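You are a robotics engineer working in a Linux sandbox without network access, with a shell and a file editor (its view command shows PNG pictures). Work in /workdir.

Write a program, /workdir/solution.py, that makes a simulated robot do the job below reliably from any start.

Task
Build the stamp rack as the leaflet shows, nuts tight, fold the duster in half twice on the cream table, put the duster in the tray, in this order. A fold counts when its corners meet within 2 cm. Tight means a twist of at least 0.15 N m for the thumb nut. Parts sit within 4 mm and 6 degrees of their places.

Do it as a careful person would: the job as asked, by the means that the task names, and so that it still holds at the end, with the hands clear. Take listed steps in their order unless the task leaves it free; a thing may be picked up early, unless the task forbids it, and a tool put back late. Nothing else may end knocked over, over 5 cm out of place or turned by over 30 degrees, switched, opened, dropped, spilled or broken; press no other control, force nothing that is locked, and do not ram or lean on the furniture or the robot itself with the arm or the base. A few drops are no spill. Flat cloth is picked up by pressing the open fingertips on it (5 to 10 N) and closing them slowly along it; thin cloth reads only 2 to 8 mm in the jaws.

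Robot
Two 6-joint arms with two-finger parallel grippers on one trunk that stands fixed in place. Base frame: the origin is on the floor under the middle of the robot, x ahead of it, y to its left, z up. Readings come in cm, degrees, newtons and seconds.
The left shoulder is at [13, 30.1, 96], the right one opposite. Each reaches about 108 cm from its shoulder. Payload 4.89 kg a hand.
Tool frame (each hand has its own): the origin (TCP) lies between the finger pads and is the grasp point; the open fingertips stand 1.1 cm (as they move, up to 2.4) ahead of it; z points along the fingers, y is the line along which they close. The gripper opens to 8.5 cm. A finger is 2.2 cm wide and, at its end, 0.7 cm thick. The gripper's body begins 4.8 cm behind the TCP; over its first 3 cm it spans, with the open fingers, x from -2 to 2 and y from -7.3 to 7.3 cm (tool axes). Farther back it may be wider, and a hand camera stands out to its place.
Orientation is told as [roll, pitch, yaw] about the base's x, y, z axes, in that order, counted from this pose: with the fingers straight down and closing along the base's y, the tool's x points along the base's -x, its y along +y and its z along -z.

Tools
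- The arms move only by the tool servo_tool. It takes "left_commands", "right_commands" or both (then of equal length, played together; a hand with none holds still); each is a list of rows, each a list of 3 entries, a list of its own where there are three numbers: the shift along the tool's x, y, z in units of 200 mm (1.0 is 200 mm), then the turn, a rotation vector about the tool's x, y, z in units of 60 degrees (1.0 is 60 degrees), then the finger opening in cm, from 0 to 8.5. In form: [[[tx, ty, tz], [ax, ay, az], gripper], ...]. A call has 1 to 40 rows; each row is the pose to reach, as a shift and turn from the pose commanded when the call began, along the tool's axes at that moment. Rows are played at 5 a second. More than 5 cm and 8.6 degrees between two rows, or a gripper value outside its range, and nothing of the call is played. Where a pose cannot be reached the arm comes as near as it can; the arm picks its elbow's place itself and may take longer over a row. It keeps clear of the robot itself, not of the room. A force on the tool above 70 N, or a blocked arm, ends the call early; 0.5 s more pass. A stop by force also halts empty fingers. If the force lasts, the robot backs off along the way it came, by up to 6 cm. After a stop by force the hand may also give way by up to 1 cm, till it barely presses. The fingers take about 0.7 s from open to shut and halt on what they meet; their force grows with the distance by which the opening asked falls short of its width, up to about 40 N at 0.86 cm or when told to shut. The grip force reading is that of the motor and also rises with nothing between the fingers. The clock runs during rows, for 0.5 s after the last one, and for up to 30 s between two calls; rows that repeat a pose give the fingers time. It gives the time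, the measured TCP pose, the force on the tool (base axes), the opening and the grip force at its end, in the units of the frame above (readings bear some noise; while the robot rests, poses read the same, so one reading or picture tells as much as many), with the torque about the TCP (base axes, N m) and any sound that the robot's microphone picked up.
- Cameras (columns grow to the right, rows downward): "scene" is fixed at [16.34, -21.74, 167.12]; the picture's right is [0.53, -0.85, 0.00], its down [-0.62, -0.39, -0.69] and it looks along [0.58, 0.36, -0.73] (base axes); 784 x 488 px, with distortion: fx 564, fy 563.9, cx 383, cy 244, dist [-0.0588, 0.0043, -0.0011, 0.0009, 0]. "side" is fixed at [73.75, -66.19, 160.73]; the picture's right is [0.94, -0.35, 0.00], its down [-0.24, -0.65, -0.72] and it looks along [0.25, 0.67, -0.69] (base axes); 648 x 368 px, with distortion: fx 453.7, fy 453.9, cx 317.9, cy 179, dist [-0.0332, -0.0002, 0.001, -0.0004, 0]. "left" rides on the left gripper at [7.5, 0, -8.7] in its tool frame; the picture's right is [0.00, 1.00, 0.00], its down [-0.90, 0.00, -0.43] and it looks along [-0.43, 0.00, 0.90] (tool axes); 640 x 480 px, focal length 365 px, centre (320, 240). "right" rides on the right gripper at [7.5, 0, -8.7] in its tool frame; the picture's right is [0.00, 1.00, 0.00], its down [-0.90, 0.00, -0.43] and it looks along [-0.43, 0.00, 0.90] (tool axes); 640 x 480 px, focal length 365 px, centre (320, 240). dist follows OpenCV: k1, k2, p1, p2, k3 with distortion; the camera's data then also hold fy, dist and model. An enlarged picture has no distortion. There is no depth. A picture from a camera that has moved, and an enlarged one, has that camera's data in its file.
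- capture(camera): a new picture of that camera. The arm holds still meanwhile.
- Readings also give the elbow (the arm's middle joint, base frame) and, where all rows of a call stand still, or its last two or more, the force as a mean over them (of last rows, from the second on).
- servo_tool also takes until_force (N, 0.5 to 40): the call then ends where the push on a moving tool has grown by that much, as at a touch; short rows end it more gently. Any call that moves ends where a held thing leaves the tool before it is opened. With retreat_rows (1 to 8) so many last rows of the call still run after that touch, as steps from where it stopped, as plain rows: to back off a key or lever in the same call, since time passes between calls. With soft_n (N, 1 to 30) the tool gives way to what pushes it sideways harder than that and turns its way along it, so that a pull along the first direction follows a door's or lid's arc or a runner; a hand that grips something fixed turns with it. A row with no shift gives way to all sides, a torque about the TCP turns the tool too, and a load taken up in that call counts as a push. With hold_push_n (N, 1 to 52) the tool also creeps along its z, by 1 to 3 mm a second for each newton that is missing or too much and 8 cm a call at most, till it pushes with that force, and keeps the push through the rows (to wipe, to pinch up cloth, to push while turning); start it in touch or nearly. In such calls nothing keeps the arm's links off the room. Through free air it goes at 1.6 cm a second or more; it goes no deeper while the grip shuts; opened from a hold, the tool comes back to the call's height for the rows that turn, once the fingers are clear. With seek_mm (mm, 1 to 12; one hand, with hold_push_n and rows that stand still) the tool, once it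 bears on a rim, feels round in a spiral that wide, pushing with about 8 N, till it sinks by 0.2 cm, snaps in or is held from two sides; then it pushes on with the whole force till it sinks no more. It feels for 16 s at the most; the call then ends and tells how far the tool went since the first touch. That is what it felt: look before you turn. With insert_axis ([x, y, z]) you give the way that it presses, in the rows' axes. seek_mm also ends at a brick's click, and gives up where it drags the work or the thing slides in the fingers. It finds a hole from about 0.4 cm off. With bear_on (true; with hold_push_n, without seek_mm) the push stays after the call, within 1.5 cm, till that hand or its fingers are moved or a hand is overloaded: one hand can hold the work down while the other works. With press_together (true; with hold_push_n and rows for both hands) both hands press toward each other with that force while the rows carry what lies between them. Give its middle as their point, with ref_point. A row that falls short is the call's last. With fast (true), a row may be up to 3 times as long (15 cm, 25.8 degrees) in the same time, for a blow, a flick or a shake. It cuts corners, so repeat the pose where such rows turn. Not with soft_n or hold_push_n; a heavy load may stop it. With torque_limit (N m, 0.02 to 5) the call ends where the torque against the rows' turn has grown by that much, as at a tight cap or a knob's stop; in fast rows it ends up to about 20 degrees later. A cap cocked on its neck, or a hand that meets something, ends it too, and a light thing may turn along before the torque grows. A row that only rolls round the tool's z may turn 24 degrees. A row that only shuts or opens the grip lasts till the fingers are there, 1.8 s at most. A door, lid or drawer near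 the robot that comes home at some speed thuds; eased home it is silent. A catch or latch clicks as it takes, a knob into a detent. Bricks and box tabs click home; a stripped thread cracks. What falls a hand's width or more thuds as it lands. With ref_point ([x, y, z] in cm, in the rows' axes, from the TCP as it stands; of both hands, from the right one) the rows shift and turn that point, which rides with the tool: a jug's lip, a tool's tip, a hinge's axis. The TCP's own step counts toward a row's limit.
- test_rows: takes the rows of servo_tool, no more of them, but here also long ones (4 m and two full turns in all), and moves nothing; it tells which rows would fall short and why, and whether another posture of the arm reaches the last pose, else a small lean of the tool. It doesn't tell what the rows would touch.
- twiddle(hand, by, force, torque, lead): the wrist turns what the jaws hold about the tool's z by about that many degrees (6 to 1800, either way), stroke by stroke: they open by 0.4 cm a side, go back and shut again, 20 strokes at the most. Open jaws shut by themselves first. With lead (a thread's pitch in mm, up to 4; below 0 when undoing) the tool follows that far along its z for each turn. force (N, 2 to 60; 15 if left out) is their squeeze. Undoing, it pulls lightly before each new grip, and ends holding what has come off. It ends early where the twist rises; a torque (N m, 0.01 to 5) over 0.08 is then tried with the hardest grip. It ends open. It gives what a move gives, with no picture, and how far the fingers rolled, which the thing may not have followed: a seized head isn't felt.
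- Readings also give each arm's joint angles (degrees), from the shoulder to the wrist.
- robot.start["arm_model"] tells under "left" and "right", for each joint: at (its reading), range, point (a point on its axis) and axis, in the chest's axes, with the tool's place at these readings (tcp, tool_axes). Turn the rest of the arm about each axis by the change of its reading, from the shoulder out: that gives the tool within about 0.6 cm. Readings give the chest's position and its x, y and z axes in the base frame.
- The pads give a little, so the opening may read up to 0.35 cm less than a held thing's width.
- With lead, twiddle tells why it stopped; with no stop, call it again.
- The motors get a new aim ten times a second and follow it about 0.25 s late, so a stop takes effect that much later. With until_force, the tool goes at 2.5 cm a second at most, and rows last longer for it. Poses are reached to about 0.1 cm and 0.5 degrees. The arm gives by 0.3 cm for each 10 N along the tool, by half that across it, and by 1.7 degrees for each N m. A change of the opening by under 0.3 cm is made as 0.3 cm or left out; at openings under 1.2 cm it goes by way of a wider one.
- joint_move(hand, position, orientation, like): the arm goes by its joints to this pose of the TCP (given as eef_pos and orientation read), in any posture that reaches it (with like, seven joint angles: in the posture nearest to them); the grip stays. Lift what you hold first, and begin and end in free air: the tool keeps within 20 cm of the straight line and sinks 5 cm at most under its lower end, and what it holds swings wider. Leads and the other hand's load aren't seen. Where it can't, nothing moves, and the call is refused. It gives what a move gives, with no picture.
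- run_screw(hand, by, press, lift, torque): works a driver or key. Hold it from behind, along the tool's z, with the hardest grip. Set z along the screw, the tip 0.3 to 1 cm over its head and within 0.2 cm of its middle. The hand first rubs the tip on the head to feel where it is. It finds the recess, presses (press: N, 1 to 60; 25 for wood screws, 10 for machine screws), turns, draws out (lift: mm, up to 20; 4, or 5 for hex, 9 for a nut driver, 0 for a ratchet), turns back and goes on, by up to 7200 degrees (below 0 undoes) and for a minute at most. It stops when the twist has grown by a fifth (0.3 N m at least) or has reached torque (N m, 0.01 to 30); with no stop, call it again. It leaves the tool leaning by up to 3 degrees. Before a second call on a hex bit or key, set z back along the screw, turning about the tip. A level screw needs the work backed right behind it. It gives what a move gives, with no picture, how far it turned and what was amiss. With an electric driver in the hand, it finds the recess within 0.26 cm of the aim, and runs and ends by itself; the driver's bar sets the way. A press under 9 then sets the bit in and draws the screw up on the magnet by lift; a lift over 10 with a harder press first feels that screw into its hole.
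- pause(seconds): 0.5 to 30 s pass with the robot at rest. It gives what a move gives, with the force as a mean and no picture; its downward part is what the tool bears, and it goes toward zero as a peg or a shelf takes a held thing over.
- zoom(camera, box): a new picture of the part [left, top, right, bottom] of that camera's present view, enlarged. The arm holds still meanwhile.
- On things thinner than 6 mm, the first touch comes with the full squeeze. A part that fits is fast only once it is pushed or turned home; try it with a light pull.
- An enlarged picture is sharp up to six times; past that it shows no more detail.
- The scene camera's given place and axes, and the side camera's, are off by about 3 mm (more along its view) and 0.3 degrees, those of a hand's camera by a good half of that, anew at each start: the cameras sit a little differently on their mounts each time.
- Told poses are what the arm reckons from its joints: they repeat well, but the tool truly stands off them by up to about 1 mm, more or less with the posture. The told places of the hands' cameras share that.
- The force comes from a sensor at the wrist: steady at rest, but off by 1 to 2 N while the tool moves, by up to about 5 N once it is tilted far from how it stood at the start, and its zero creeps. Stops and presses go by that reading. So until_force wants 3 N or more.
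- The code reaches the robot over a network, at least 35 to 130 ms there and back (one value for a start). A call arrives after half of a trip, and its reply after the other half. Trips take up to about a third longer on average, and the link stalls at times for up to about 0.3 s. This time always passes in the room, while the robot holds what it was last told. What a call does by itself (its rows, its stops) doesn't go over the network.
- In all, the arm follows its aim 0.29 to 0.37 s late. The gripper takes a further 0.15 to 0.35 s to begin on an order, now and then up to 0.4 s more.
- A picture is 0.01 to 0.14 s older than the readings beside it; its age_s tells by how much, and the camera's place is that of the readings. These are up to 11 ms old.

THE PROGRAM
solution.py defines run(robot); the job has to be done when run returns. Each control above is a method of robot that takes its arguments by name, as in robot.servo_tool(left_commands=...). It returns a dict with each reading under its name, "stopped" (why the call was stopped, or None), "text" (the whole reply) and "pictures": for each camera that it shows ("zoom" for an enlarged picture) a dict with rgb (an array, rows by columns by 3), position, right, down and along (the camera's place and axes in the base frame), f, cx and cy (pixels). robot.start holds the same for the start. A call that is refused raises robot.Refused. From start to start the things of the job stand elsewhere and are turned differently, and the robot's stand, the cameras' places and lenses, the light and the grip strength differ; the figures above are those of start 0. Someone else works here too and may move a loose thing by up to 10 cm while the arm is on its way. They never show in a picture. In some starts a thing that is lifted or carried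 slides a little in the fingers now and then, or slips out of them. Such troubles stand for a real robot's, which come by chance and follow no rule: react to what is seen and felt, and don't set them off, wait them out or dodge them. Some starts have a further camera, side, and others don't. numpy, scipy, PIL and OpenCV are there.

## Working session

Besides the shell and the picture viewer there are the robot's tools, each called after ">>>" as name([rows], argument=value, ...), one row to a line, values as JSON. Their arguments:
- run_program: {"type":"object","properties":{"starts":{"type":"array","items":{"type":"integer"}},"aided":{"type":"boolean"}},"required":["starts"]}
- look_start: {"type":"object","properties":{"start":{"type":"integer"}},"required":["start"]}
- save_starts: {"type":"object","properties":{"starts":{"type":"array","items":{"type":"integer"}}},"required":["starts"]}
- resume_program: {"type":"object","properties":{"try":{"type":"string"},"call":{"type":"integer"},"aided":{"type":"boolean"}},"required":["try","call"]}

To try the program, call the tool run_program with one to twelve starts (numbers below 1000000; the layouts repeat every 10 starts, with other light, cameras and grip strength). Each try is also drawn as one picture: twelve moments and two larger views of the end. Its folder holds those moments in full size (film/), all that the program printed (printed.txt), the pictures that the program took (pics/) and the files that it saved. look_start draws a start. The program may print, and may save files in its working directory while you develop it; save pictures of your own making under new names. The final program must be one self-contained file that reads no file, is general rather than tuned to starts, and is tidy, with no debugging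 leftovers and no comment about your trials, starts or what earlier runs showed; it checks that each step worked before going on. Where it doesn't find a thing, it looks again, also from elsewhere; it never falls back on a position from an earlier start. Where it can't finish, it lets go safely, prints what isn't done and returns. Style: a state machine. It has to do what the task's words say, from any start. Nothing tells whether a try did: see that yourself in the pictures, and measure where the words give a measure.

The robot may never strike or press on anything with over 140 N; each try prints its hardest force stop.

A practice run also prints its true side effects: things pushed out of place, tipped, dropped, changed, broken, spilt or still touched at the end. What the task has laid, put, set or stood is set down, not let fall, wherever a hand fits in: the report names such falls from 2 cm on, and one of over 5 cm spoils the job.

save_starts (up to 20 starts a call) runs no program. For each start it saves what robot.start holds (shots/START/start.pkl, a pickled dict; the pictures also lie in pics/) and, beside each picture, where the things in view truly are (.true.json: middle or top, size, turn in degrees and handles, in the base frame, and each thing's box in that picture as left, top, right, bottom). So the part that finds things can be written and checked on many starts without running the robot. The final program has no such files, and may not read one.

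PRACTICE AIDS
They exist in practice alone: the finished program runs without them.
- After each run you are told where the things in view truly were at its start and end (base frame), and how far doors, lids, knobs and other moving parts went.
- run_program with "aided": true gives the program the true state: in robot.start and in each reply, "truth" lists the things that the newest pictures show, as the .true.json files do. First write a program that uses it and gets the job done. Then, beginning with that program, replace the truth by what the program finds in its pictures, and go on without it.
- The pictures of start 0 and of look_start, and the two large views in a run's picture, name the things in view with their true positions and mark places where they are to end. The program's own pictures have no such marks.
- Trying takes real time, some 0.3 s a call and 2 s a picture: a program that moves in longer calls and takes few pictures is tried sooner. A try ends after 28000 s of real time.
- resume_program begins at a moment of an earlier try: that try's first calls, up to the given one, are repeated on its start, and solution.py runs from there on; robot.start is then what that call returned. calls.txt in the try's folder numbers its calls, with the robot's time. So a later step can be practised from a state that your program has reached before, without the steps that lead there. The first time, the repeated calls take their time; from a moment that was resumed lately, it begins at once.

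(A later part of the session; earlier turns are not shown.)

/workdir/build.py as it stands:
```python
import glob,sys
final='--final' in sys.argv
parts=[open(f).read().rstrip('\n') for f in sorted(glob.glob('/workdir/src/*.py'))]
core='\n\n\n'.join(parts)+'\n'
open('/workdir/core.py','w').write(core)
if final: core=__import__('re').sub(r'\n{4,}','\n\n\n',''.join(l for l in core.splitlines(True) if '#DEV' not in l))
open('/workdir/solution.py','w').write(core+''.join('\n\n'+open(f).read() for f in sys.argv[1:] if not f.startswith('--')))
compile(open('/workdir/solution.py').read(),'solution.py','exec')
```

```bash
cd /workdir && cat dev_f.py dev_c.py dev_log.py && cat src/20_arm.py
```

```text
def main(robot):
    SPY.wall=3600
    _run(robot)
def TD():
    return next((t for t in SPY.truth or [] if t['name']=='duster'),None)
def _draw(self,view,o):
    t=TD();SPY.log.append(dict(label='cloth',call=SPY.calls,views=[_pack(view)],outline=None if o is None else o.points[::2],tips=[] if o is None else [tuple(x) for x in o.tips],truth=t))
    say(f'#{len(SPY.log)-1}','-' if o is None else f'area {o.area:.0f} {o.length:.1f}x{o.width:.1f}',t and (t['own_corners'],t['lies_open']))
ClothHandler.draw=_draw;ClothHandler.note=lambda self,*a: say(*a)
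ClothHandler.snap=lambda F,size: snap(F,np.mean([a.position for a in F.holding],0)-Z*size/5,size)
def setup(robot):
    J=Job(robot);rig=J.rig;b=J.builder
    J.prepare()
    b.travel(hand_pose((68,56,TABLE+30)),WIDE);v=rig.look(rig.left);b.bench.search(b.bench.board,[v]);m=b.bench.board.middle
    b.travel(hand_pose(at_height(m,TABLE+30)+(4,-13,0)),WIDE);v=rig.look(rig.left);b.bench.search(b.bench.base,[v])
    n=0
    for t in list(SPY.truth):
        if t['name'] in('round stamp','thumb nut','stamp knob') and t['centre'][1]<m[1]-12.5:
            c=np.array(t['centre']);z=max(t['foot_top_z'][1]-1.3,74.3)+2.3;up=hand_pose(at_height(c,95),90 if c[1]>m[1]-16 else 0);dn=shifted(up,Z*(z-95));far=hand_pose((m[0]-8+4*n,m[1]+24,95));n+=1
            rig.glide(rig.left,[up,dn],grip=5.,rest=2);rig.set_grip(rig.left,0);rig.glide(rig.left,[up,far,shifted(far,Z*(z+1-95))],4.9);rig.set_grip(rig.left,5.);rig.glide(rig.left,[far],4.9)
    for i in (1,2,3,4,5,9,10,11):
        p=b.candidates(PLACES[i])[0];p.pose=b.target(PLACES[i]);p.fitted=True
    say('STATE',b.bench.board.pose[:3,3].tolist(),b.bench.base.pose[:3,3].tolist(),b.bench.base.yaw)
    return J
def scene(F):
    p=F.rig.robot.capture(camera='scene')['pictures']['scene'];t=TD()
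    SPY.log.append(dict(label='scene',jpg=cv2.imencode('.jpg',p['rgb'][...,::-1])[1].tobytes(),cam={k:v for k,v in p.items() if k!='rgb'},truth=t));say(f'#{len(SPY.log)-1} scene',t and t['own_corners'])
def resumed(robot,board,base,yaw,tray,tyaw):
    J=Job(robot);b=J.builder;B=b.bench
    B.board.pose=level((*board,TABLE),0);B.base.pose=level((*base,TABLE),yaw)
    for i in (1,2,3,4,5,9,10,11):
        p=b.candidates(PLACES[i])[0];p.pose=b.target(PLACES[i]);p.fitted=True
    F=J.folder;F.tray.pose=level((*tray,TABLE),tyaw);B.fixtures=[F.tray];F.front=58.5 if board[0]<77 else 63.5;J.leave_rack();J.fallback=J.set_duster_down
    for a in F.arms:
        if a.opening<1.5: a.grip=0.;F.holding[a]=lean_and_yaw(a.aim)[1]
    return J
_CAM={}
def snap(F,centre,size=50,cam='scene'):
    r=F.rig.robot
    if cam not in _CAM: _CAM[cam]=r.capture(camera=cam)['pictures'][cam]
    c=_CAM[cam];P=np.array([c['right'],c['down'],c['along']])@(np.array(centre)-c['position']);u=P[:2]/P[2]*c['f']+(c['cx'],c['cy']);h=size/2*c['f']/P[2]
    H,W=c['rgb'].shape[:2];u=np.clip(u,h,(W-h,H-h))
    p=r.zoom(camera=cam,box=[int(v) for v in (*(u-h),*(u+h))])['pictures']['zoom'];t=TD()
    SPY.log.append(dict(label='snap',jpg=cv2.imencode('.jpg',p['rgb'][...,::-1])[1].tobytes(),cam={k:v for k,v in p.items() if k!='rgb'},truth=t));say(f'#{len(SPY.log)-1} snap',t and (t['own_corners'],t['centre']))

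def gaps():
    if not TD(): return ''
    c=np.array(TD()['own_corners']);return np.sort([norm(a-b) for a,b in itertools.combinations(c,2)]).round(1)
def rep(l,o): print(l,f'{o.area:.0f} {o.length:.1f}x{o.width:.1f}',gaps())
HANGS=[]
def _probe(F):
    if not SPY.r.start.get('truth'): return
    a=next(iter(F.holding));F.rig.robot.capture(camera='scene');t=TD()
    HANGS.append(t and np.sort(norm(np.array(t['own_corners'])-a.tip)).round().astype(int).tolist());say('hang',a.side,HANGS[-1])
    if t: c=np.array(t['own_corners']);say('inhand',apply(inverse(a.pose),c[norm(c-a.tip).argmin()])-Z*fingertip(0))
ClothHandler.probe=_probe
def cz(): return np.array(TD()['own_corners']).round(1).tolist()
def near(F,arm,p,h=16):
    F.travel({arm:hand_pose(at_height(p,TABLE+h))},WIDE);return F.outline(F.rig.look(arm))
def r92(robot): return resumed(robot,(74.5,54.92),(95.04,41.56),-0.39,(77.4,-13.88),-51.47)
Folder.report=lambda s,l,o:rep(l,o);Job.trace=lambda s,n:say('==',n)
import pickle, traceback, time as _time, builtins as _bi
np.set_printoptions(suppress=True, precision=2, linewidth=200)
NAMES={'base':'stamp rack base','pad':'small ink pad','post':'rack post','bar':'slotted bar','stamp':'round stamp','nut':'thumb nut','knob':'stamp knob'}
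class Stop(BaseException): pass
_TXT=[];_BRIEF=[]
class Spy:
    def __init__(s, robot): s.r=robot; s.truth=robot.start.get('truth'); s.clock=robot.start.get('clock',0); s.calls=0; s.pics=0; s.log=[]; s.limit=1e9; s.wall=1e9; s.t0=_time.time()
    def __getattr__(s, name):
        f=getattr(s.r,name)
        if name not in ('servo_tool','capture','zoom','pause','joint_move','twiddle'): return f
        def g(**k):
            if s.clock>s.limit or _time.time()-s.t0>s.wall: raise Stop()
            o=f(**k); s.calls+=1; s.clock=o.get('clock',s.clock)
            if name in('capture','zoom'): s.truth=o.get('truth'); s.pics+=1
            for l in o['text'].splitlines():
                if 'so far' in l: continue
                if 'heard' in l or 'hand out of' in l or 'left the' in l or '70 N' in l or 'block' in l: say('!!',l[:200])
            return o
        return g
SPY=None
def _fmt(a): return f'{a:.2f}' if isinstance(a,(float,np.floating)) else str(a)
def say(*a): _TXT.append(' '.join([f'[{SPY.calls} {SPY.clock:.0f}s]',*map(_fmt,a)]))
def print(*a): say('>>',*a);_BRIEF.append(_TXT[-1][:125])
def _note(self,label,part,*a): say(label,getattr(part,'name',part),*a)
def _err(p):
    T=[t for t in SPY.truth or [] if t['name']==NAMES.get(p.kind)]
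    if not T or p.pose is None: return ''
    t=min(T,key=lambda t:norm(p.middle-t['centre']))
    return f"err {p.middle-t['centre']} tilt {p.tilt:.0f}/{t['tilt']}"+('' if p.kind in('nut','knob') else f" yaw {wrap(p.yaw-90-t['yaw']):.1f}")
def _pack(v): return dict(jpg=cv2.imencode('.jpg',v.rgb,[1,96,cv2.IMWRITE_JPEG_SAMPLING_FACTOR,cv2.IMWRITE_JPEG_SAMPLING_FACTOR_444])[1].tobytes(),**{k:getattr(v,k) for k in('tool','opening','eye','axes','focal','centre','white')})
def _show(self,label,views,part=None,*a):
    B=self.bench
    SPY.log.append(dict(label=label,call=SPY.calls,views=[_pack(v) for v in views],poses=[None if p.pose is None else p.pose.copy() for p in B.parts],fitted=[p.fitted for p in B.parts],part=None if part is None else B.parts.index(part),truth=SPY.truth,heaps=B.heaps))
    n=len(SPY.log)-1
    if part is None: say(f'#{n}',label,' '.join(f"{p.name}:{'MISSING' if p.pose is None else f'{p.middle.round(1)}/{p.tilt:.0f}'}" for p in B.parts if not p.fitted))
    else: say(f'#{n}',label,part.name,part.middle,_err(part) or f'tilt {part.tilt:.0f}',*a)
Handler.note=_note;Handler.show=_show
_run=run
def main(robot): _run(robot)
def run(robot):
    global SPY
    SPY=Spy(robot)
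    try: main(SPY)
    except Stop: print('LIMIT')
    except Exception: _TXT.append(traceback.format_exc());_BRIEF.append(_TXT[-1][-400:])
    pickle.dump(SPY.log,open('log.pkl','wb'))
    print('END real',round(_time.time()-SPY.t0),'pics',SPY.pics)
    open('log.txt','w').write('\n'.join(_TXT)+'\n')
    _bi.print('\n'.join(_BRIEF[-6:]))
# ---------------------------------------------------------------- the arms

CAMERA = np.array([7.5, 0.0, -8.7])
GIVE = 0.03
LANDMARKS = np.array([(0, 0, 0), (0, 0, -20), CAMERA])
Posture = namedtuple("Posture", "pan roll spare joints")


def fingertip(opening):
    """How far the fingertips stand ahead of the TCP."""
    return math.sqrt(5.715 ** 2 - (opening / 2 - 0.6) ** 2) - 3.285


@lru_cache(maxsize=256)
def hand_boxes(opening):
    """The hand as boxes (low and high corner, tool frame); the first four are the fingers."""
    tip, gap, outer = fingertip(opening), opening / 2, 6.3 + 0.12 * opening
    paired = [(1.1, gap, gap + 0.7, tip - 3.8, tip),
              (0.8, gap + 0.7, gap + 1.35, tip - 3.8, tip - 0.65),
              (1.9, max(gap - 0.3, 0), gap + 3.0, tip - 5.4, tip - 3.8),
              (2.0, min(gap, 2.5), (gap + 3.6 + outer) / 2, tip - 6.9, tip - 5.4),
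              (2.0, min(gap, 2.5), outer, -9.6, tip - 6.9)]
    boxes = []
    for half, near, far, back, front in paired:
        boxes += [((-half, near, back), (half, far, front)), ((-half, -far, back), (half, -near, front))]
    boxes += [((-1.6, -4.3, -9.6), (1.6, 4.3, -4.8)), ((-3.6, -3.8, -20), (3.6, 3.8, -9.6)),
              ((-5.4, -1.6, -12.5), (-3, 1.6, -8)), ((3, -1.5, -13), (10, 1.5, -7.9))]
    return np.array(boxes)


class Arm:
    """One arm: its readings, the pose it was last told to take, and what it can reach."""

    def __init__(self, side, start):
        self.side = side
        model = start["arm_model"][side]
        point, axis = np.array(model["point"]), np.array(model["axis"])
        across = axis[1]
        self.shoulder = point[0] + start["chest position"]
        self.upper = norm(cross(point[3] - point[1], across))
        self.fore = norm(cross(point[4] - point[3], across))
        self.offset = (point[5] - point[0]) @ across
        self.knuckle = abs((point[6] - point[5]) @ axis[5])
        self.length = abs((np.array(model["tcp"]) - point[5]) @ axis[6])
        self.camera_shift = np.zeros(3)
        self.white = None
        self.read(start)
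        self.aim = self.pose
        self.grip = min(self.opening, WIDE)

    def read(self, reply):
        rotation = Rotation.from_euler("xyz", reply[f"{self.side}_orientation"], degrees=True)
        self.pose = pose(reply[f"{self.side}_eef_pos"], rotation.as_matrix() @ DOWN)
        self.force = np.array(reply[f"{self.side}_wrist_force"], float)
        self.torque = np.array(reply[f"{self.side}_torque"], float)
        self.opening = float(reply[f"{self.side}_opening"])

    @property
    def position(self):
        return self.pose[:3, 3]

    @property
    def tip(self):
        """Where the shut fingertips are."""
        return apply(self.pose, Z * fingertip(0))

    @property
    def roll(self):
        """The angle of the last joint."""
        return self.posture(self.pose).roll

    @property
    def unloaded(self):
        """Where the tool would be if the arm did not give way to a clear push."""
        return shifted(self.pose, -GIVE * self.force * (norm(self.force) > 7))

    def posture(self, frame):
        """The arm's posture for a tool pose; spare is below zero if a limit is passed."""
        along = frame[:3, 2]
        wrist = frame[:3, 3] - self.length * along - self.shoulder
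        radius = max(math.hypot(wrist[0], wrist[1]), abs(self.offset) + 1)
        pan = bearing(wrist) - math.degrees(math.asin(self.offset / radius))
        out, across = heading(pan), heading(pan + 90)
        link = cross(along, across)
        squareness = math.sqrt(link @ link)
        link /= max(squareness, 1e-6)
        knuckle = wrist - self.knuckle * link
        end = knuckle - self.offset * across
        span = math.sqrt(end @ end)
        roll = math.degrees(math.atan2(cross(link, frame[:3, 0]) @ along, -link @ frame[:3, 0]))
        spare = min(self.upper + self.fore - 0.5 - span, span - 24,
                    (171 - abs(roll)) / 3, (squareness - 0.5) * 30)
        raised = math.acos(min(1.0, (self.upper ** 2 + span ** 2 - self.fore ** 2) / (2 * self.upper * span)))
        rise = math.atan2(end[2], end @ out) + raised
        elbow = self.upper * (math.cos(rise) * out + math.sin(rise) * Z)
        joints = np.array([wrist + 8 * along, wrist - 2 * along, wrist, knuckle - 2 * link, knuckle, end, elbow])
        return Posture(pan, roll, spare, joints + self.shoulder)

    def reaches(self, frame, spare=0.0):
        return self.posture(frame).spare >= spare

    def outward(self, point):
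        return bearing(np.asarray(point)[:2] - self.shoulder[:2])

    def drawn_in(self, frame):
        """The pose, moved toward the shoulder as far as the arm's length demands."""
        inward = -heading(self.outward(frame[:3, 3]))
        for distance in np.arange(0, 25, 0.25):
            if self.reaches(shifted(frame, inward * distance)):
                return shifted(frame, inward * distance)
        return frame

    def between(self, start, goal):
        """The way between two poses as a function of its share, and the angle turned on it.

        The hand turns the way round that keeps the last joint inside its range.
        """
        (lean0, yaw0), (lean1, yaw1) = lean_and_yaw(start), lean_and_yaw(goal)
        first, last = self.posture(start), self.posture(goal)
        expected = last.roll + last.pan - first.roll - first.pan
        spin = expected + wrap(yaw1 - yaw0 - expected)

        def way(share):
            rotation = turn(lean0 + share * (lean1 - lean0)) @ turn(Z * (yaw0 + share * spin)) @ DOWN
            return pose(start[:3, 3] + share * (goal[:3, 3] - start[:3, 3]), rotation)

        probes = [way(share)[:3, :3] for share in np.linspace(0, 1, 5)]
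        return way, 4 * max(norm(turn_vector(a.T @ b)) for a, b in zip(probes, probes[1:]))

    def line(self, goals, step=4.0, start=None):
        """Poses through the goals, near enough to each other to be rows."""
        poses, start = [], self.aim if start is None else start
        for goal in goals:
            way, angle = self.between(start, goal)
            count = max(1, math.ceil(norm(goal[:3, 3] - start[:3, 3]) / step), math.ceil(angle / 7.8))
            poses += [way((k + 1) / count) for k in range(count)]
            start = goal
        return poses

    def row(self, frame, grip):
        change = inverse(self.aim) @ frame
        return [(change[:3, 3] / 20).tolist(), (turn_vector(change[:3, :3]) / 60).tolist(), float(grip)]


class Rig:
    """The robot's controls, in terms of poses in the base frame."""

    def __init__(self, robot):
        self.robot = robot
        self.left, self.right = Arm("left", robot.start), Arm("right", robot.start)
        self.reply = robot.start
        self.heard = ""

    def servo(self, commands, **options):
        rows = {f"{arm.side}_commands": rows for arm, rows in commands.items()}
        try:
            self.reply = self.robot.servo_tool(**rows, **options)
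        except self.robot.Refused as refusal:
            raise Setback(f"a move was refused: {refusal}") from refusal
        self.left.read(self.reply)
        self.right.read(self.reply)
        self.heard += "".join(line for line in self.reply["text"].splitlines() if "heard" in line)
        return self.reply["stopped"]

    def play(self, tracks, **options):
        """Play equally long lists of (pose, opening). Returns why the call stopped early, or None."""
        tracks = {arm: list(track) for arm, track in tracks.items()}
        while any(tracks.values()):
            count = 40
            for arm, track in tracks.items():
                turned = [np.trace(arm.aim[:3, :3].T @ frame[:3, :3]) < -0.9 for frame, _ in track[:count]]
                count = max(1, turned.index(True)) if any(turned) else len(turned)
            commands = {arm: [arm.row(*entry) for entry in track[:count]] for arm, track in tracks.items()}
            stopped = self.servo(commands, **options)
            if not stopped and "hand out of" in self.reply["text"]:
                stopped = "out of reach"
            for arm, track in tracks.items():
                arm.aim, arm.grip = track[count - 1]
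                del track[:count]
                astray = norm(arm.position - arm.aim[:3, 3]) > 0.8 + 0.07 * norm(arm.force)
                if astray and not stopped and "hold_push_n" not in options:
                    stopped = "fell short"
            for arm in tracks:
                if stopped or "hold_push_n" in options:
                    arm.aim = arm.unloaded
                elif norm(arm.force) < 5:
                    arm.aim = arm.between(arm.aim, arm.pose)[0](0.35)
            if stopped:
                return stopped
        return None

    def follow(self, tracks):
        """Play tracks through free air. If anything stops them, go back a little; that is a setback."""
        ways = {arm: [arm.aim] + [frame for frame, _ in track] for arm, track in tracks.items()}
        stopped = self.play(tracks)
        if stopped:
            for arm, way in ways.items():
                reached = np.argmin([norm(apply(frame, LANDMARKS) - apply(arm.pose, LANDMARKS)).sum() for frame in way])
                self.glide(arm, way[max(reached - 2, 0):reached + 1][::-1])
            raise Setback(f"the hand stopped on its way ({stopped})")

    def glide(self, arm, goals, step=4.0, grip=None, rest=0, **options):
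        """Move one hand through the goals. Returns why it stopped early, or None."""
        poses = arm.line(goals, step)
        grip = arm.grip if grip is None else grip
        return self.play({arm: [(frame, grip) for frame in poses + poses[-1:] * rest]}, **options)

    def move(self, arm, goals, step=4.0, grip=None, rest=0):
        """Move one hand through free air; anything that stops it is a setback."""
        stopped = self.glide(arm, goals, step, grip, rest)
        if stopped == "fell short":
            stopped = self.glide(arm, goals[-1:], step, grip, rest)
        if stopped:
            raise Setback(f"the {arm.side} hand stopped on its way ({stopped})")

    def together(self, goals, step=3.0, grip=None, rest=0):
        """Tracks that take the hands through equally many goals, arriving at each at the same time."""
        tracks = {arm: [] for arm in goals}
        for stage in zip(*goals.values()):
            starts = [track[-1][0] if track else arm.aim for arm, track in tracks.items()]
            count = max(len(arm.line([goal], step, start)) for arm, start, goal in zip(goals, starts, stage))
            for arm, start, goal in zip(goals, starts, stage):
                way = arm.between(start, goal)[0]
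                tracks[arm] += [(way((k + 1) / count), arm.grip if grip is None else grip) for k in range(count)]
        return {arm: track + track[-1:] * rest for arm, track in tracks.items()}

    def set_grip(self, arm, opening):
        self.play({arm: [(arm.aim, opening)]})

    def settle(self, arm, goal, point=(0.0, 0.0, 0.0), tolerance=0.04, tries=5):
        """Nudge the hand until a point that rides with it is over its place in the goal pose."""
        for _ in range(tries):
            error = apply(goal, point) - apply(arm.pose, point)
            if norm(error[:2]) <= tolerance and abs(error[2]) <= 0.15:
                return
            self.move(arm, [shifted(arm.aim, 0.8 * error)])

    def roll(self, arm, angle, grip, sink=0.0, step=23.0, lead_in=0, end_grip=None, **options):
        """Turn the hand about its own axis, sinking as it goes."""
        count = max(1, math.ceil(abs(angle) / step))
        shares = [0.0] * lead_in + [(k + 1) / count for k in range(count)]
        rows = [[[0.0, 0.0, share * sink / 20], [0.0, 0.0, share * angle / 60], grip] for share in shares]
        if end_grip is not None:
            rows.append(rows[-1][:2] + [end_grip])
        stopped = self.servo({arm: rows}, **options)
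        arm.grip = rows[-1][2]
        arm.aim = arm.unloaded if stopped or "hold_push_n" in options else arm.aim @ level(Z * sink, angle)
        return stopped

    def calibrate(self, arm):
        """Learn the table's white and, from the open fingers before a plain background, where the camera sits."""
        found = []
        for y in (14, 28, 0, 21):
            self.move(arm, [hand_pose((66, arm.shoulder[1] + y, TABLE + 26))], grip=WIDE, rest=2)
            arm.white = self.look(arm).white
            found.append(camera_offset([self.look(arm, (left, 270, left + 160, 390)) for left in (80, 400)]))
            if found[-1][0] > 0.87:
                break
        arm.camera_shift = max(found, key=lambda entry: entry[0])[1] - CAMERA

    def look(self, arm, box=None):
        """A picture from the hand's camera, enlarged if a box is given."""
        try:
            if box is None:
                picture = self.robot.capture(camera=arm.side)["pictures"][arm.side]
            else:
                picture = self.robot.zoom(camera=arm.side, box=[int(v) for v in box])["pictures"]["zoom"]
        except self.robot.Refused as refusal:
            raise Setback(f"a picture was refused: {refusal}") from refusal
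        return View(picture, arm.pose, arm.opening, arm.camera_shift, arm.white)

    def look_at(self, arm, points, margin=1.0):
        """An enlarged picture that just holds the points."""
        local = apply(inverse(arm.pose), points) - CAMERA - arm.camera_shift
        depth = np.maximum(local @ (-0.43, 0.0, 0.903), 1.0)
        pixels = np.c_[local[:, 1], local @ (-0.903, 0.0, -0.43)] * 365 / depth[:, None] + (320, 240)
        border = margin * 365 / depth.min()
        low, high = np.maximum(pixels.min(0) - border, 0), np.minimum(pixels.max(0) + border, (640, 480))
        size = np.array([4, 3]) * math.ceil(np.clip(max((high - low) / (4, 3)), 32, 160))
        if size[0] > 560:
            return self.look(arm)
        corner = np.clip(np.round((low + high - size) / 2), 0, (640, 480) - size)
        return self.look(arm, [*corner, *(corner + size)])
```

```bash
cd /workdir && cat src/85_fold.py src/90_job.py
```

```text
# ---------------------------------------------------------------- the duster

# How far the folded duster's corners stick out over the table's edge, at its left and at its right end: enough for a
# finger to get under them, too little for them to droop.
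OVERHANG = 1.7, 1.3


def long_edge(outline):
    """The two corners of the near long edge, if that shows clearly."""
    def flaws(pair):
        a, b = pair
        return (outline.bend(a, b)[1] + abs(norm(a.point - b.point) - LONG)
                + sum(abs(tip.angle - 90) + abs(tip.sharpness - 80) for tip in pair) / 30)

    pairs = [(a, b) for a, b in outline.corner_pairs(LONG - 2, LONG + 1.5)
             if outline.bend(a, b)[1] < 4.5 and outline.across(a, b)[0] > 0.6 and outline.area > 0.58 * LONG * SHORT]
    return min(pairs, key=flaws, default=None)


def flat_depth(outline):
    """How far from its near long edge the duster lies quite flat and in one layer."""
    edge = long_edge(outline)
    if edge is None or outline.area < 0.74 * LONG * SHORT or outline.bend(*edge)[1] > 2.0:
        return 0.0
    for reach in np.arange(0, SHORT, 0.5):
        if max(abs(outline.depth(tip.point + reach * outline.across(*edge))) for tip in edge) > 1.5 + reach / 25:
            return reach
    return SHORT


def crease_ends(outline, front):
    """The middles of the open duster's left and right edge.

    They are measured from both long edges, or from the one that neither is turned over nor hangs off the table.
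    """
    a, b = long_edge(outline)
    along, across, length = unit(b.point - a.point), outline.across(a, b), norm(b.point - a.point)
    runs, depths = ((outline.points - a.point) @ np.c_[along, across]).T
    columns, middles = np.arange(4, length - 3.9), []
    for column in columns:
        near, *_, far = sorted(depths[np.abs(runs - column) < 0.15])
        hangs = far - near > SHORT - 2.4 and (a.point + column * along + near * across)[0] < front - 0.5
        share = 0.5 if far - near > SHORT - 0.5 else float(hangs)
        middles.append(near + SHORT / 2 + share * (far - near - SHORT))
    crease = np.polynomial.Polynomial.fit(columns, middles, 2)
    return [a.point + run * along + crease(np.clip(run, 2, length - 2)) * across for run in (0, length)]


def check_size(outline, length, slacks, fill):
    """It is a setback unless the outline fills the folded duster's rectangle and no layer sticks out of it far."""
    excess = outline.length - length, outline.width - SHORT / 2
    if np.any(np.greater(excess, slacks)) or outline.area < fill * length * SHORT / 2:
        raise Setback(f"the folded duster is out of shape ({outline.length:.1f} by {outline.width:.1f} cm)")


class Folder(ClothHandler):
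    """Spreads the duster out, folds it twice and lays it in the tray."""

    def __init__(self, rig, bench):
        super().__init__(rig, bench)
        self.tried = []
        self.doubled = False

    def survey(self, attempt=0):
        """The whole outline of the duster on the table; the hand looks from several places if it has to."""
        lookouts = [(18, 0), (26, 0), (8, 0), (18, -20), (18, 20)]
        for x, y in lookouts[attempt % 2:]:
            with suppress(Setback):
                outline = self.outline(self.look_down(self.left, x, np.mean(self.lane) + y, 46))
                if outline.free.mean() > 0.98:
                    return outline
        raise Setback("the duster is not in sight")

    def easiest_pinch(self, outline):
        """The hand and its pinch at the tip that is handiest and most like a corner.

        A duster that is still folded is best scooped up by its top layer. Pinches that failed before come last.
        """
        options = []
        for tip, arm in itertools.product(outline.tips, self.arms):
            awkward = (arm is self.right) != (tip.point[1] < self.lane[0])
            cost = abs(tip.angle - 100) + abs(tip.sharpness - 73) + 5 * tip.point[0] * self.doubled + 120 * awkward
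            for rank, pinch in enumerate([corner_pinch(tip)] * self.doubled + [tip_pinch(tip), tip_pinch(tip, 7)]):
                option = self.pinch_pose(arm, pinch)
                if option and outline.depth(pinch.point) > 0:
                    failures = sum(norm(pinch.point - point) < 2 for point in self.tried)
                    options.append((cost + option[0] / 5 + 180 * rank + 100 * failures, arm, pinch))
        if not options:
            raise Setback("neither hand can get at the duster")
        return min(options, key=lambda option: option[0])[1:]

    def pick_up(self, arm, pinch):
        """Lift the duster off the table by a tip."""
        self.tried.append(pinch.point)
        self.pinch(self.hover({arm: pinch}, 4.0))
        self.tried, self.doubled = [], False
        start = at_height(arm.position, TABLE + 22) - 6 * heading(arm.outward(arm.position))
        self.carry({arm: [self.reaching(arm, start, lean_and_yaw(arm.aim)[1], 5.0)]}, 4.0, 0)

    def aloft(self, height):
        """A point over the lane that both hands can get at from the side."""
        return np.array([max(self.front + 14, 77), self.lane[1] - 30, TABLE + height])

    def dangle(self, arm):
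        """Let the duster hang clear of the table from one hand."""
        self.carry({arm: [self.reaching(arm, self.aloft(57), spare=5.0)]}, 4.0)
        self.probe()  #DEV

    def hand_over(self, giver):
        """Bring the lower hand up beside the upper one and let the duster swing over to it."""
        taker, point = self.other(giver), self.aloft(48)
        beside = point + max(self.span, 20) * (0.78 * self.side(giver) * Y + 0.35 * Z)
        raised = taker.drawn_in(shifted(taker.aim, point - taker.tip))
        self.carry({giver: [self.reaching(giver, beside)], taker: [raised]}, 4.0, 0)
        self.let_go(giver)

    def holds_diagonal(self):
        """Draw the duster taut if the hands may be holding opposite corners. Returns whether they are."""
        return self.span > LONG - 4 and self.stretch(29, 42) > LONG + 4

    def lay_by_diagonal(self):
        """Lay the duster down doubled between two opposite corners, with its other two corners as peaks."""
        self.draw_on(self.span + 0.3, 23)
        self.let_go(self.right)

    def upper_peak(self):
        """The free corner of the doubled duster's upper layer, and whether a long edge joins it to the left hand."""
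        view = self.look_down(self.right, 12, np.mean(self.lane) - 14, 46)
        with suppress(Setback):
            self.update_tray(view, self.tray.pose, 0.4)
        outline = self.outline(view)
        pairs = [(a, b) for a, b in outline.corner_pairs(7, 25, 145) if max(a.point[0], b.point[0]) < self.front + 14]
        if not pairs:
            peak = min(outline.tips, key=lambda tip: tip.point[0], default=None)
            if peak is None or not self.front < peak.point[0] < outline.points[:, 0].min() + 1 or peak.angle > 122:
                raise Setback("the doubled duster shows no free corner")
            return peak, abs(norm(peak.point - self.left.tip) - LONG) < 6
        peaks = min(pairs, key=lambda pair: sum(tip.point[0] for tip in pair))
        notch = outline.bend(*peaks)[0]
        view = self.rig.look_at(self.right, [notch + 3 * X], 8.0)
        left, right = (hem_strength(view, notch, notch - tip.point) for tip in peaks)
        self.note("hems", 1000 * left, 1000 * right); self.draw(view, None)  #DEV
        return peaks[int(right > left)], right > left

    def edge_pinches(self, outline):
        """Pinches at both corners of the near long edge, if that shows."""
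        return dict(zip(self.arms, map(corner_pinch, long_edge(outline) or ())))

    def lay_open(self, pinches):
        """Take hold of a long edge by its corners, hang the duster by it and lay it down."""
        self.pinch(self.hover(pinches, 3.0))
        self.draw_on(self.stretch(33, 35), 23, 2.0)
        self.let_go()

    def smooth_corners(self, outline):
        """Wipe the two corners that were pinched outward and press them flat, unless they are turned over."""
        a, b = long_edge(outline)
        across, presses = outline.across(a, b), {}
        for arm, tip, other in ((self.left, a, b), (self.right, b, a)):
            corner, along = tip.point + SHORT * across, unit(other.point - tip.point)
            for inward in unit([along - across, 2.5 * along - across, along]):
                offset = 0.85 * (along - across) + GATHER / 2 * inward
                option = self.pinch_pose(arm, Pinch(corner, offset, inward, ACROSS))
                if option and outline.depth(corner) > -3:
                    presses.setdefault(arm, (option[1], inward))
        if not presses:
            return

        def way(*stages):
            return {arm: [shifted(frame, back * inward + height * Z) for back, height in stages]
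                    for arm, (frame, inward) in presses.items()}

        self.travel({arm: frames[0] for arm, frames in way((4, 5)).items()}, GATHER)
        self.carry(way((4, 0.5), (0, 0.35)), 1.0)
        self.rig.play({arm: [(arm.aim, GATHER)] * 12 for arm in presses}, hold_push_n=8)
        self.note("pressed", *[f"{arm.side} {arm.force} {arm.position}" for arm in presses])  #DEV
        self.carry(way((0, 5)))

    def crease_pinches(self, outline):
        """Pinches at the middles of the open duster's short edges."""
        ends, pinches = crease_ends(outline, self.front), {}
        for arm, tip, end, spins in zip(self.arms, long_edge(outline), ends, ((0,), (0, 180))):
            inward = unit(np.mean(ends, 0) - end)
            pinches[arm] = Pinch(tip.point, end - tip.point + (1.8 - outline.depth(end)) * inward, inward, spins)
        return pinches

    def fold_lengthwise(self, outline):
        """Lift the open duster by the middles of its short edges, so that it hangs doubled, and lay it down so.

        The left hand keeps hold of its end of the crease.
        """
        pinches = self.crease_pinches(outline)
        self.hover(pinches, 2.5)
        self.pinch(pinches)
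        self.doubled = True
        self.draw_on(self.stretch(19, 34), SHORT / 2 - 1.85 - OVERHANG[0])
        self.carry({self.right: [shifted(self.right.aim, (OVERHANG[0] - OVERHANG[1] + 0.4) * X)]})
        self.let_go(self.right)

    def ends(self, outline):
        """The near right and the near left corner of the folded duster."""
        near = outline.points[outline.points[:, 0] < outline.points[:, 0].min() + 3.5]
        ends = [near[np.abs(near[:, 1] - y) < 3] for y in (near[:, 1].min(), near[:, 1].max())]
        return ends[0].min(0), np.where(Y, ends[1].max(0), ends[1].min(0))

    def look_at_strip(self):
        outline = self.outline(self.look_down(self.right, 6, self.left.tip[1] - 27, 32))
        self.report("strip", outline)  #DEV
        self.note("ends", np.array(self.ends(outline))[:, 0] - self.front, np.diff(np.array(self.ends(outline))[:, 1]))  #DEV
        check_size(outline, LONG, (1.2, 0.75), 0.957)
        return self.ends(outline)

    def fold_across(self, right_end, left_end):
        """Turn the strip's left end over onto its right end, by the crease and by the two corners."""
        left, right = self.arms
        toward = self.clamp(right, left_end[1] - 1.6, 90)
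        starts = {arm: at_height(arm.tip, TABLE + 1.5) for arm in self.arms}
        shifts = {arm: right_end - left_end + (ahead, 2 * (left_end[1] - arm.tip[1]) + 0.4, 0.3)
                  for arm, ahead in ((left, -0.35), (right, 0.15))}
        yaw, stages = lean_and_yaw(left.aim)[1], []
        for share, height, lean, angle in ((0.03, 3, 0, 15), (0.15, 6, 10, 55), (0.37, 8, 20, 110),
                                           (0.6, 7, 20, 150), (0.85, 3, 20, 175), (1, 0, 20, 180)):
            points = {arm: starts[arm] + share * shifts[arm] + height * Z for arm in self.arms}
            ahead = toward * (1 - angle / 90)
            stages.append({left: tips_at(points[left], yaw + angle, -lean),
                           right: tips_at(points[right], ahead + 90 - angle, 55, ahead)})
        self.carry_both(stages[:-1], 1.5, 1)
        self.check_layers(right, 2)
        self.carry_both(stages[-1:], 1.5, 2)
        self.draw(self.rig.look(left), None)  #DEV
        self.slip_off(right, 1.7, (-4, 0, 0), (-8, 0, 3), (-8, -18, 5))
        self.slip_off(left, 2.0, (3, 0, 0.3), (4, 0, 6))

    def look_at_packet(self):
        outline = self.outline(self.look_down(self.left, 8, self.left.tip[1] + 7, 18), TABLE + 0.5)
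        self.report("packet", outline)  #DEV
        check_size(outline, LONG / 2, (0.6, 1.15), 0.975)
        return self.ends(outline)

    def over_tray(self, back, height, lean):
        """The right hand's pose on the line along which it lays the folded duster in the tray."""
        toward = wrap(self.tray.yaw - 15, 90) + 15
        point = apply(level(self.tray.pose[:3, 3], toward), (-0.9, -6.4, height) + back * heading(55))
        return self.right.drawn_in(tips_at(point, toward - 90, lean, toward))

    def put_in_tray(self, right_end):
        """Take the folded duster by its four corners, so that they stay together, and lay it in the tray."""
        arm = self.right
        self.find_tray()
        self.clamp(arm, right_end[1] + 1.8, -90)
        self.carry({arm: [tips_at(arm.tip + (4, 5, 10), -90, 40), tips_at(arm.tip + (8, 5, 24), -90, 25)]}, 2.0, 0)
        for _ in range(4):
            self.carry({arm: [self.over_tray(19, 25, 25)]}, 2.5, 2)
            if self.update_tray(self.rig.look(arm), self.tray.pose, 0.02) < 2.5:
                break
        self.check_layers(arm, 4)
        stages = (19, 20, 25), (13.5, 14, 30), (6, 8, 38), (0, 2.5, 42)
        self.carry({arm: [self.over_tray(*stage) for stage in stages]}, 1.5)
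        self.draw(self.rig.look(arm), None)  #DEV
        self.slip_off(arm, 3.0, -8 * arm.aim[:3, 2])

    def look_in_tray(self):
        x, y = self.tray.middle[:2]
        view = self.look_down(self.right, x - self.front, y, 32)
        self.update_tray(view, self.tray.pose, 0.1)
        outline = self.outline(view, TABLE + 0.9)
        self.report("tray", outline)  #DEV
        if np.abs(apply(inverse(self.tray.pose), outline.points)[:, :2]).max() > TRAY_SIDE / 2 + 1.5:
            raise Setback("the duster hangs over the tray's rim")
        check_size(outline, LONG / 2, (0.6, 1.1), 0.945)

    def report(self, *a): pass  #DEV
# ---------------------------------------------------------------- the job

class Job:
    """The state machine. Each state is a method that returns the next state, or None at the end.

    A state that raises a Setback leads to the fallback state, until the setbacks outnumber the patience.
    """

    def __init__(self, robot):
        self.rig = Rig(robot)
        self.builder = Builder(self.rig, self.rig.left)
        self.folder = Folder(self.rig, self.builder.bench)
        self.undone = ["build the stamp rack", "fold the duster twice", "put the duster in the tray"]
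        self.fallback, self.patience, self.setbacks = self.prepare, 8, 0
        self.outline = self.pinches = self.ends = None
        self.catches = self.spreads = self.inspections = 0
        self.handed_over = False

    def run(self, state):
        while state:
            self.trace(state.__name__)  #DEV
            try:
                state = state()
            except Setback as setback:
                print(f"{state.__name__}: {setback}")
                self.setbacks += 1
                if self.setbacks <= self.patience:
                    state = self.fallback
                else:
                    state = self.give_up if self.setbacks <= self.patience + 3 else None
        print(f"Not done: {', '.join(self.undone)}." if self.undone else "The job is done.")

    def prepare(self):
        rig = self.rig
        rig.calibrate(rig.right)
        rig.move(rig.right, [hand_pose((52, -25, TABLE + 28))])
        rig.calibrate(rig.left)
        self.fallback = self.regroup
        return self.survey

    # The rack

    def regroup(self):
        self.builder.rise(4.0)
        self.builder.check_hold()
        if self.builder.load:
            self.builder.put_aside()
        return self.survey

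    def survey(self):
        self.builder.survey(max(self.setbacks - 1, 0))
        return self.check_rack if self.builder.filled or self.setbacks else self.place_base

    def place_base(self):
        self.builder.prepare_site()
        return self.assemble

    def assemble(self):
        index = self.builder.open_places[0]
        self.builder.fit(index)
        self.setbacks = 0
        return self.check_rack if PLACES[index].kind == "nut" or not self.builder.open_places else self.assemble

    def check_rack(self):
        self.builder.review(max(self.setbacks - 1, 0))
        if not self.builder.open_places:
            return self.leave_rack
        return self.assemble if self.builder.filled or self.builder.unfinished else self.place_base

    def leave_rack(self):
        del self.undone[0]
        self.builder.bench.heaps = np.zeros((0, 3))
        self.fallback, self.patience, self.setbacks = self.measure_table, 30, 0
        return self.measure_table

    # Spreading the duster: hung by any point, its lowest tip is a corner; hung by a corner, it is the opposite one.

    def measure_table(self):
        self.folder.find_front()
        self.fallback = self.set_duster_down
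        return self.find_tray

    def set_duster_down(self):
        self.folder.set_down()
        return self.find_tray

    def find_tray(self):
        self.folder.find_tray()
        return self.inspect_duster

    def ready_to_fold(self):
        """The far edge may be turned over, as that falls out when the duster hangs; the more so after several lays."""
        return (flat_depth(self.outline) > max(23 - 2 * self.spreads, 17)
                and self.folder.can_make(self.folder.crease_pinches(self.outline)))

    def inspect_duster(self):
        """Choose by how the duster lies; what has failed twice on it as it lies gives way to the next best."""
        folder = self.folder
        self.outline = folder.survey(self.setbacks)
        folder.report(f"view {flat_depth(self.outline):.0f}", self.outline)  #DEV
        self.inspections += 1
        if self.inspections <= 2 and self.ready_to_fold():
            return self.smooth if self.outline.area > 0.92 * LONG * SHORT else self.fold_once
        self.pinches = folder.edge_pinches(self.outline)
        if self.inspections <= 3 and self.spreads < 5 and folder.can_make(self.pinches):
            return self.spread
        self.pinches = dict([folder.easiest_pinch(self.outline)])
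        return self.lift_duster

    def lift_duster(self):
        self.folder.pick_up(*self.pinches.popitem())
        self.catches = self.spreads = self.inspections = 0
        self.handed_over = False
        return self.catch_corner

    def catch_corner(self):
        folder = self.folder
        upper, = folder.holding
        self.catches += 1
        if self.catches > 5:
            raise Setback("the duster does not hang by a corner")
        folder.dangle(upper)
        again = self.catches > 1 + self.handed_over
        if again and self.handed_over:
            folder.shake(upper)
        if not folder.catch(folder.other(upper), 1.2 if again else 0.3 if self.handed_over else 0.7):
            return self.catch_corner
        if self.handed_over and folder.holds_diagonal():
            return self.find_long_edge
        folder.hand_over(upper)
        self.handed_over = True
        return self.catch_corner

    def find_long_edge(self):
        folder = self.folder
        folder.doubled = max(arm.opening for arm in folder.arms) > thickness(3)
        folder.lay_by_diagonal()
        peak, joined = folder.upper_peak()
        if joined:
            self.pinches = {folder.right: corner_pinch(peak)}
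            return self.spread
        folder.let_go()
        self.setbacks += 1
        self.pinches = {folder.left: tip_pinch(peak)}
        return self.lift_duster if self.setbacks <= self.patience else self.give_up

    def spread(self):
        self.spreads += 1
        self.folder.lay_open(self.pinches)
        self.inspections = 0
        return self.inspect_duster

    def smooth(self):
        self.folder.smooth_corners(self.outline)
        self.outline = self.folder.survey()
        self.folder.report(f"smoothed {flat_depth(self.outline):.0f}", self.outline)  #DEV
        return self.fold_once if self.ready_to_fold() else self.inspect_duster

    # Folding the duster and putting it away

    def fold_once(self):
        self.folder.fold_lengthwise(self.outline)
        self.ends = self.folder.look_at_strip()
        return self.fold_twice

    def fold_twice(self):
        self.folder.fold_across(*self.ends)
        self.ends = self.folder.look_at_packet()
        return self.stow

    def stow(self):
        self.folder.put_in_tray(self.ends[0])
        self.folder.look_in_tray()
        self.undone = []
        self.fallback = self.stand_clear
        return self.stand_clear

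    def stand_clear(self):
        self.folder.travel({}, WIDE)

    def give_up(self):
        """Set down whatever is in the hands."""
        if self.folder.front is None:
            self.regroup()
        else:
            self.folder.set_down()

    def trace(self, *a): pass  #DEV


def run(robot):
    job = Job(robot)
    job.run(job.prepare)
```

```bash
cd /workdir && python3 build.py dev_log.py dev_c.py dev_f.py && sed -i 's/SPY.wall=3600/SPY.wall=4500/' dev_f.py && python3 build.py dev_log.py dev_c.py dev_f.py
```

```text
(no output)
```

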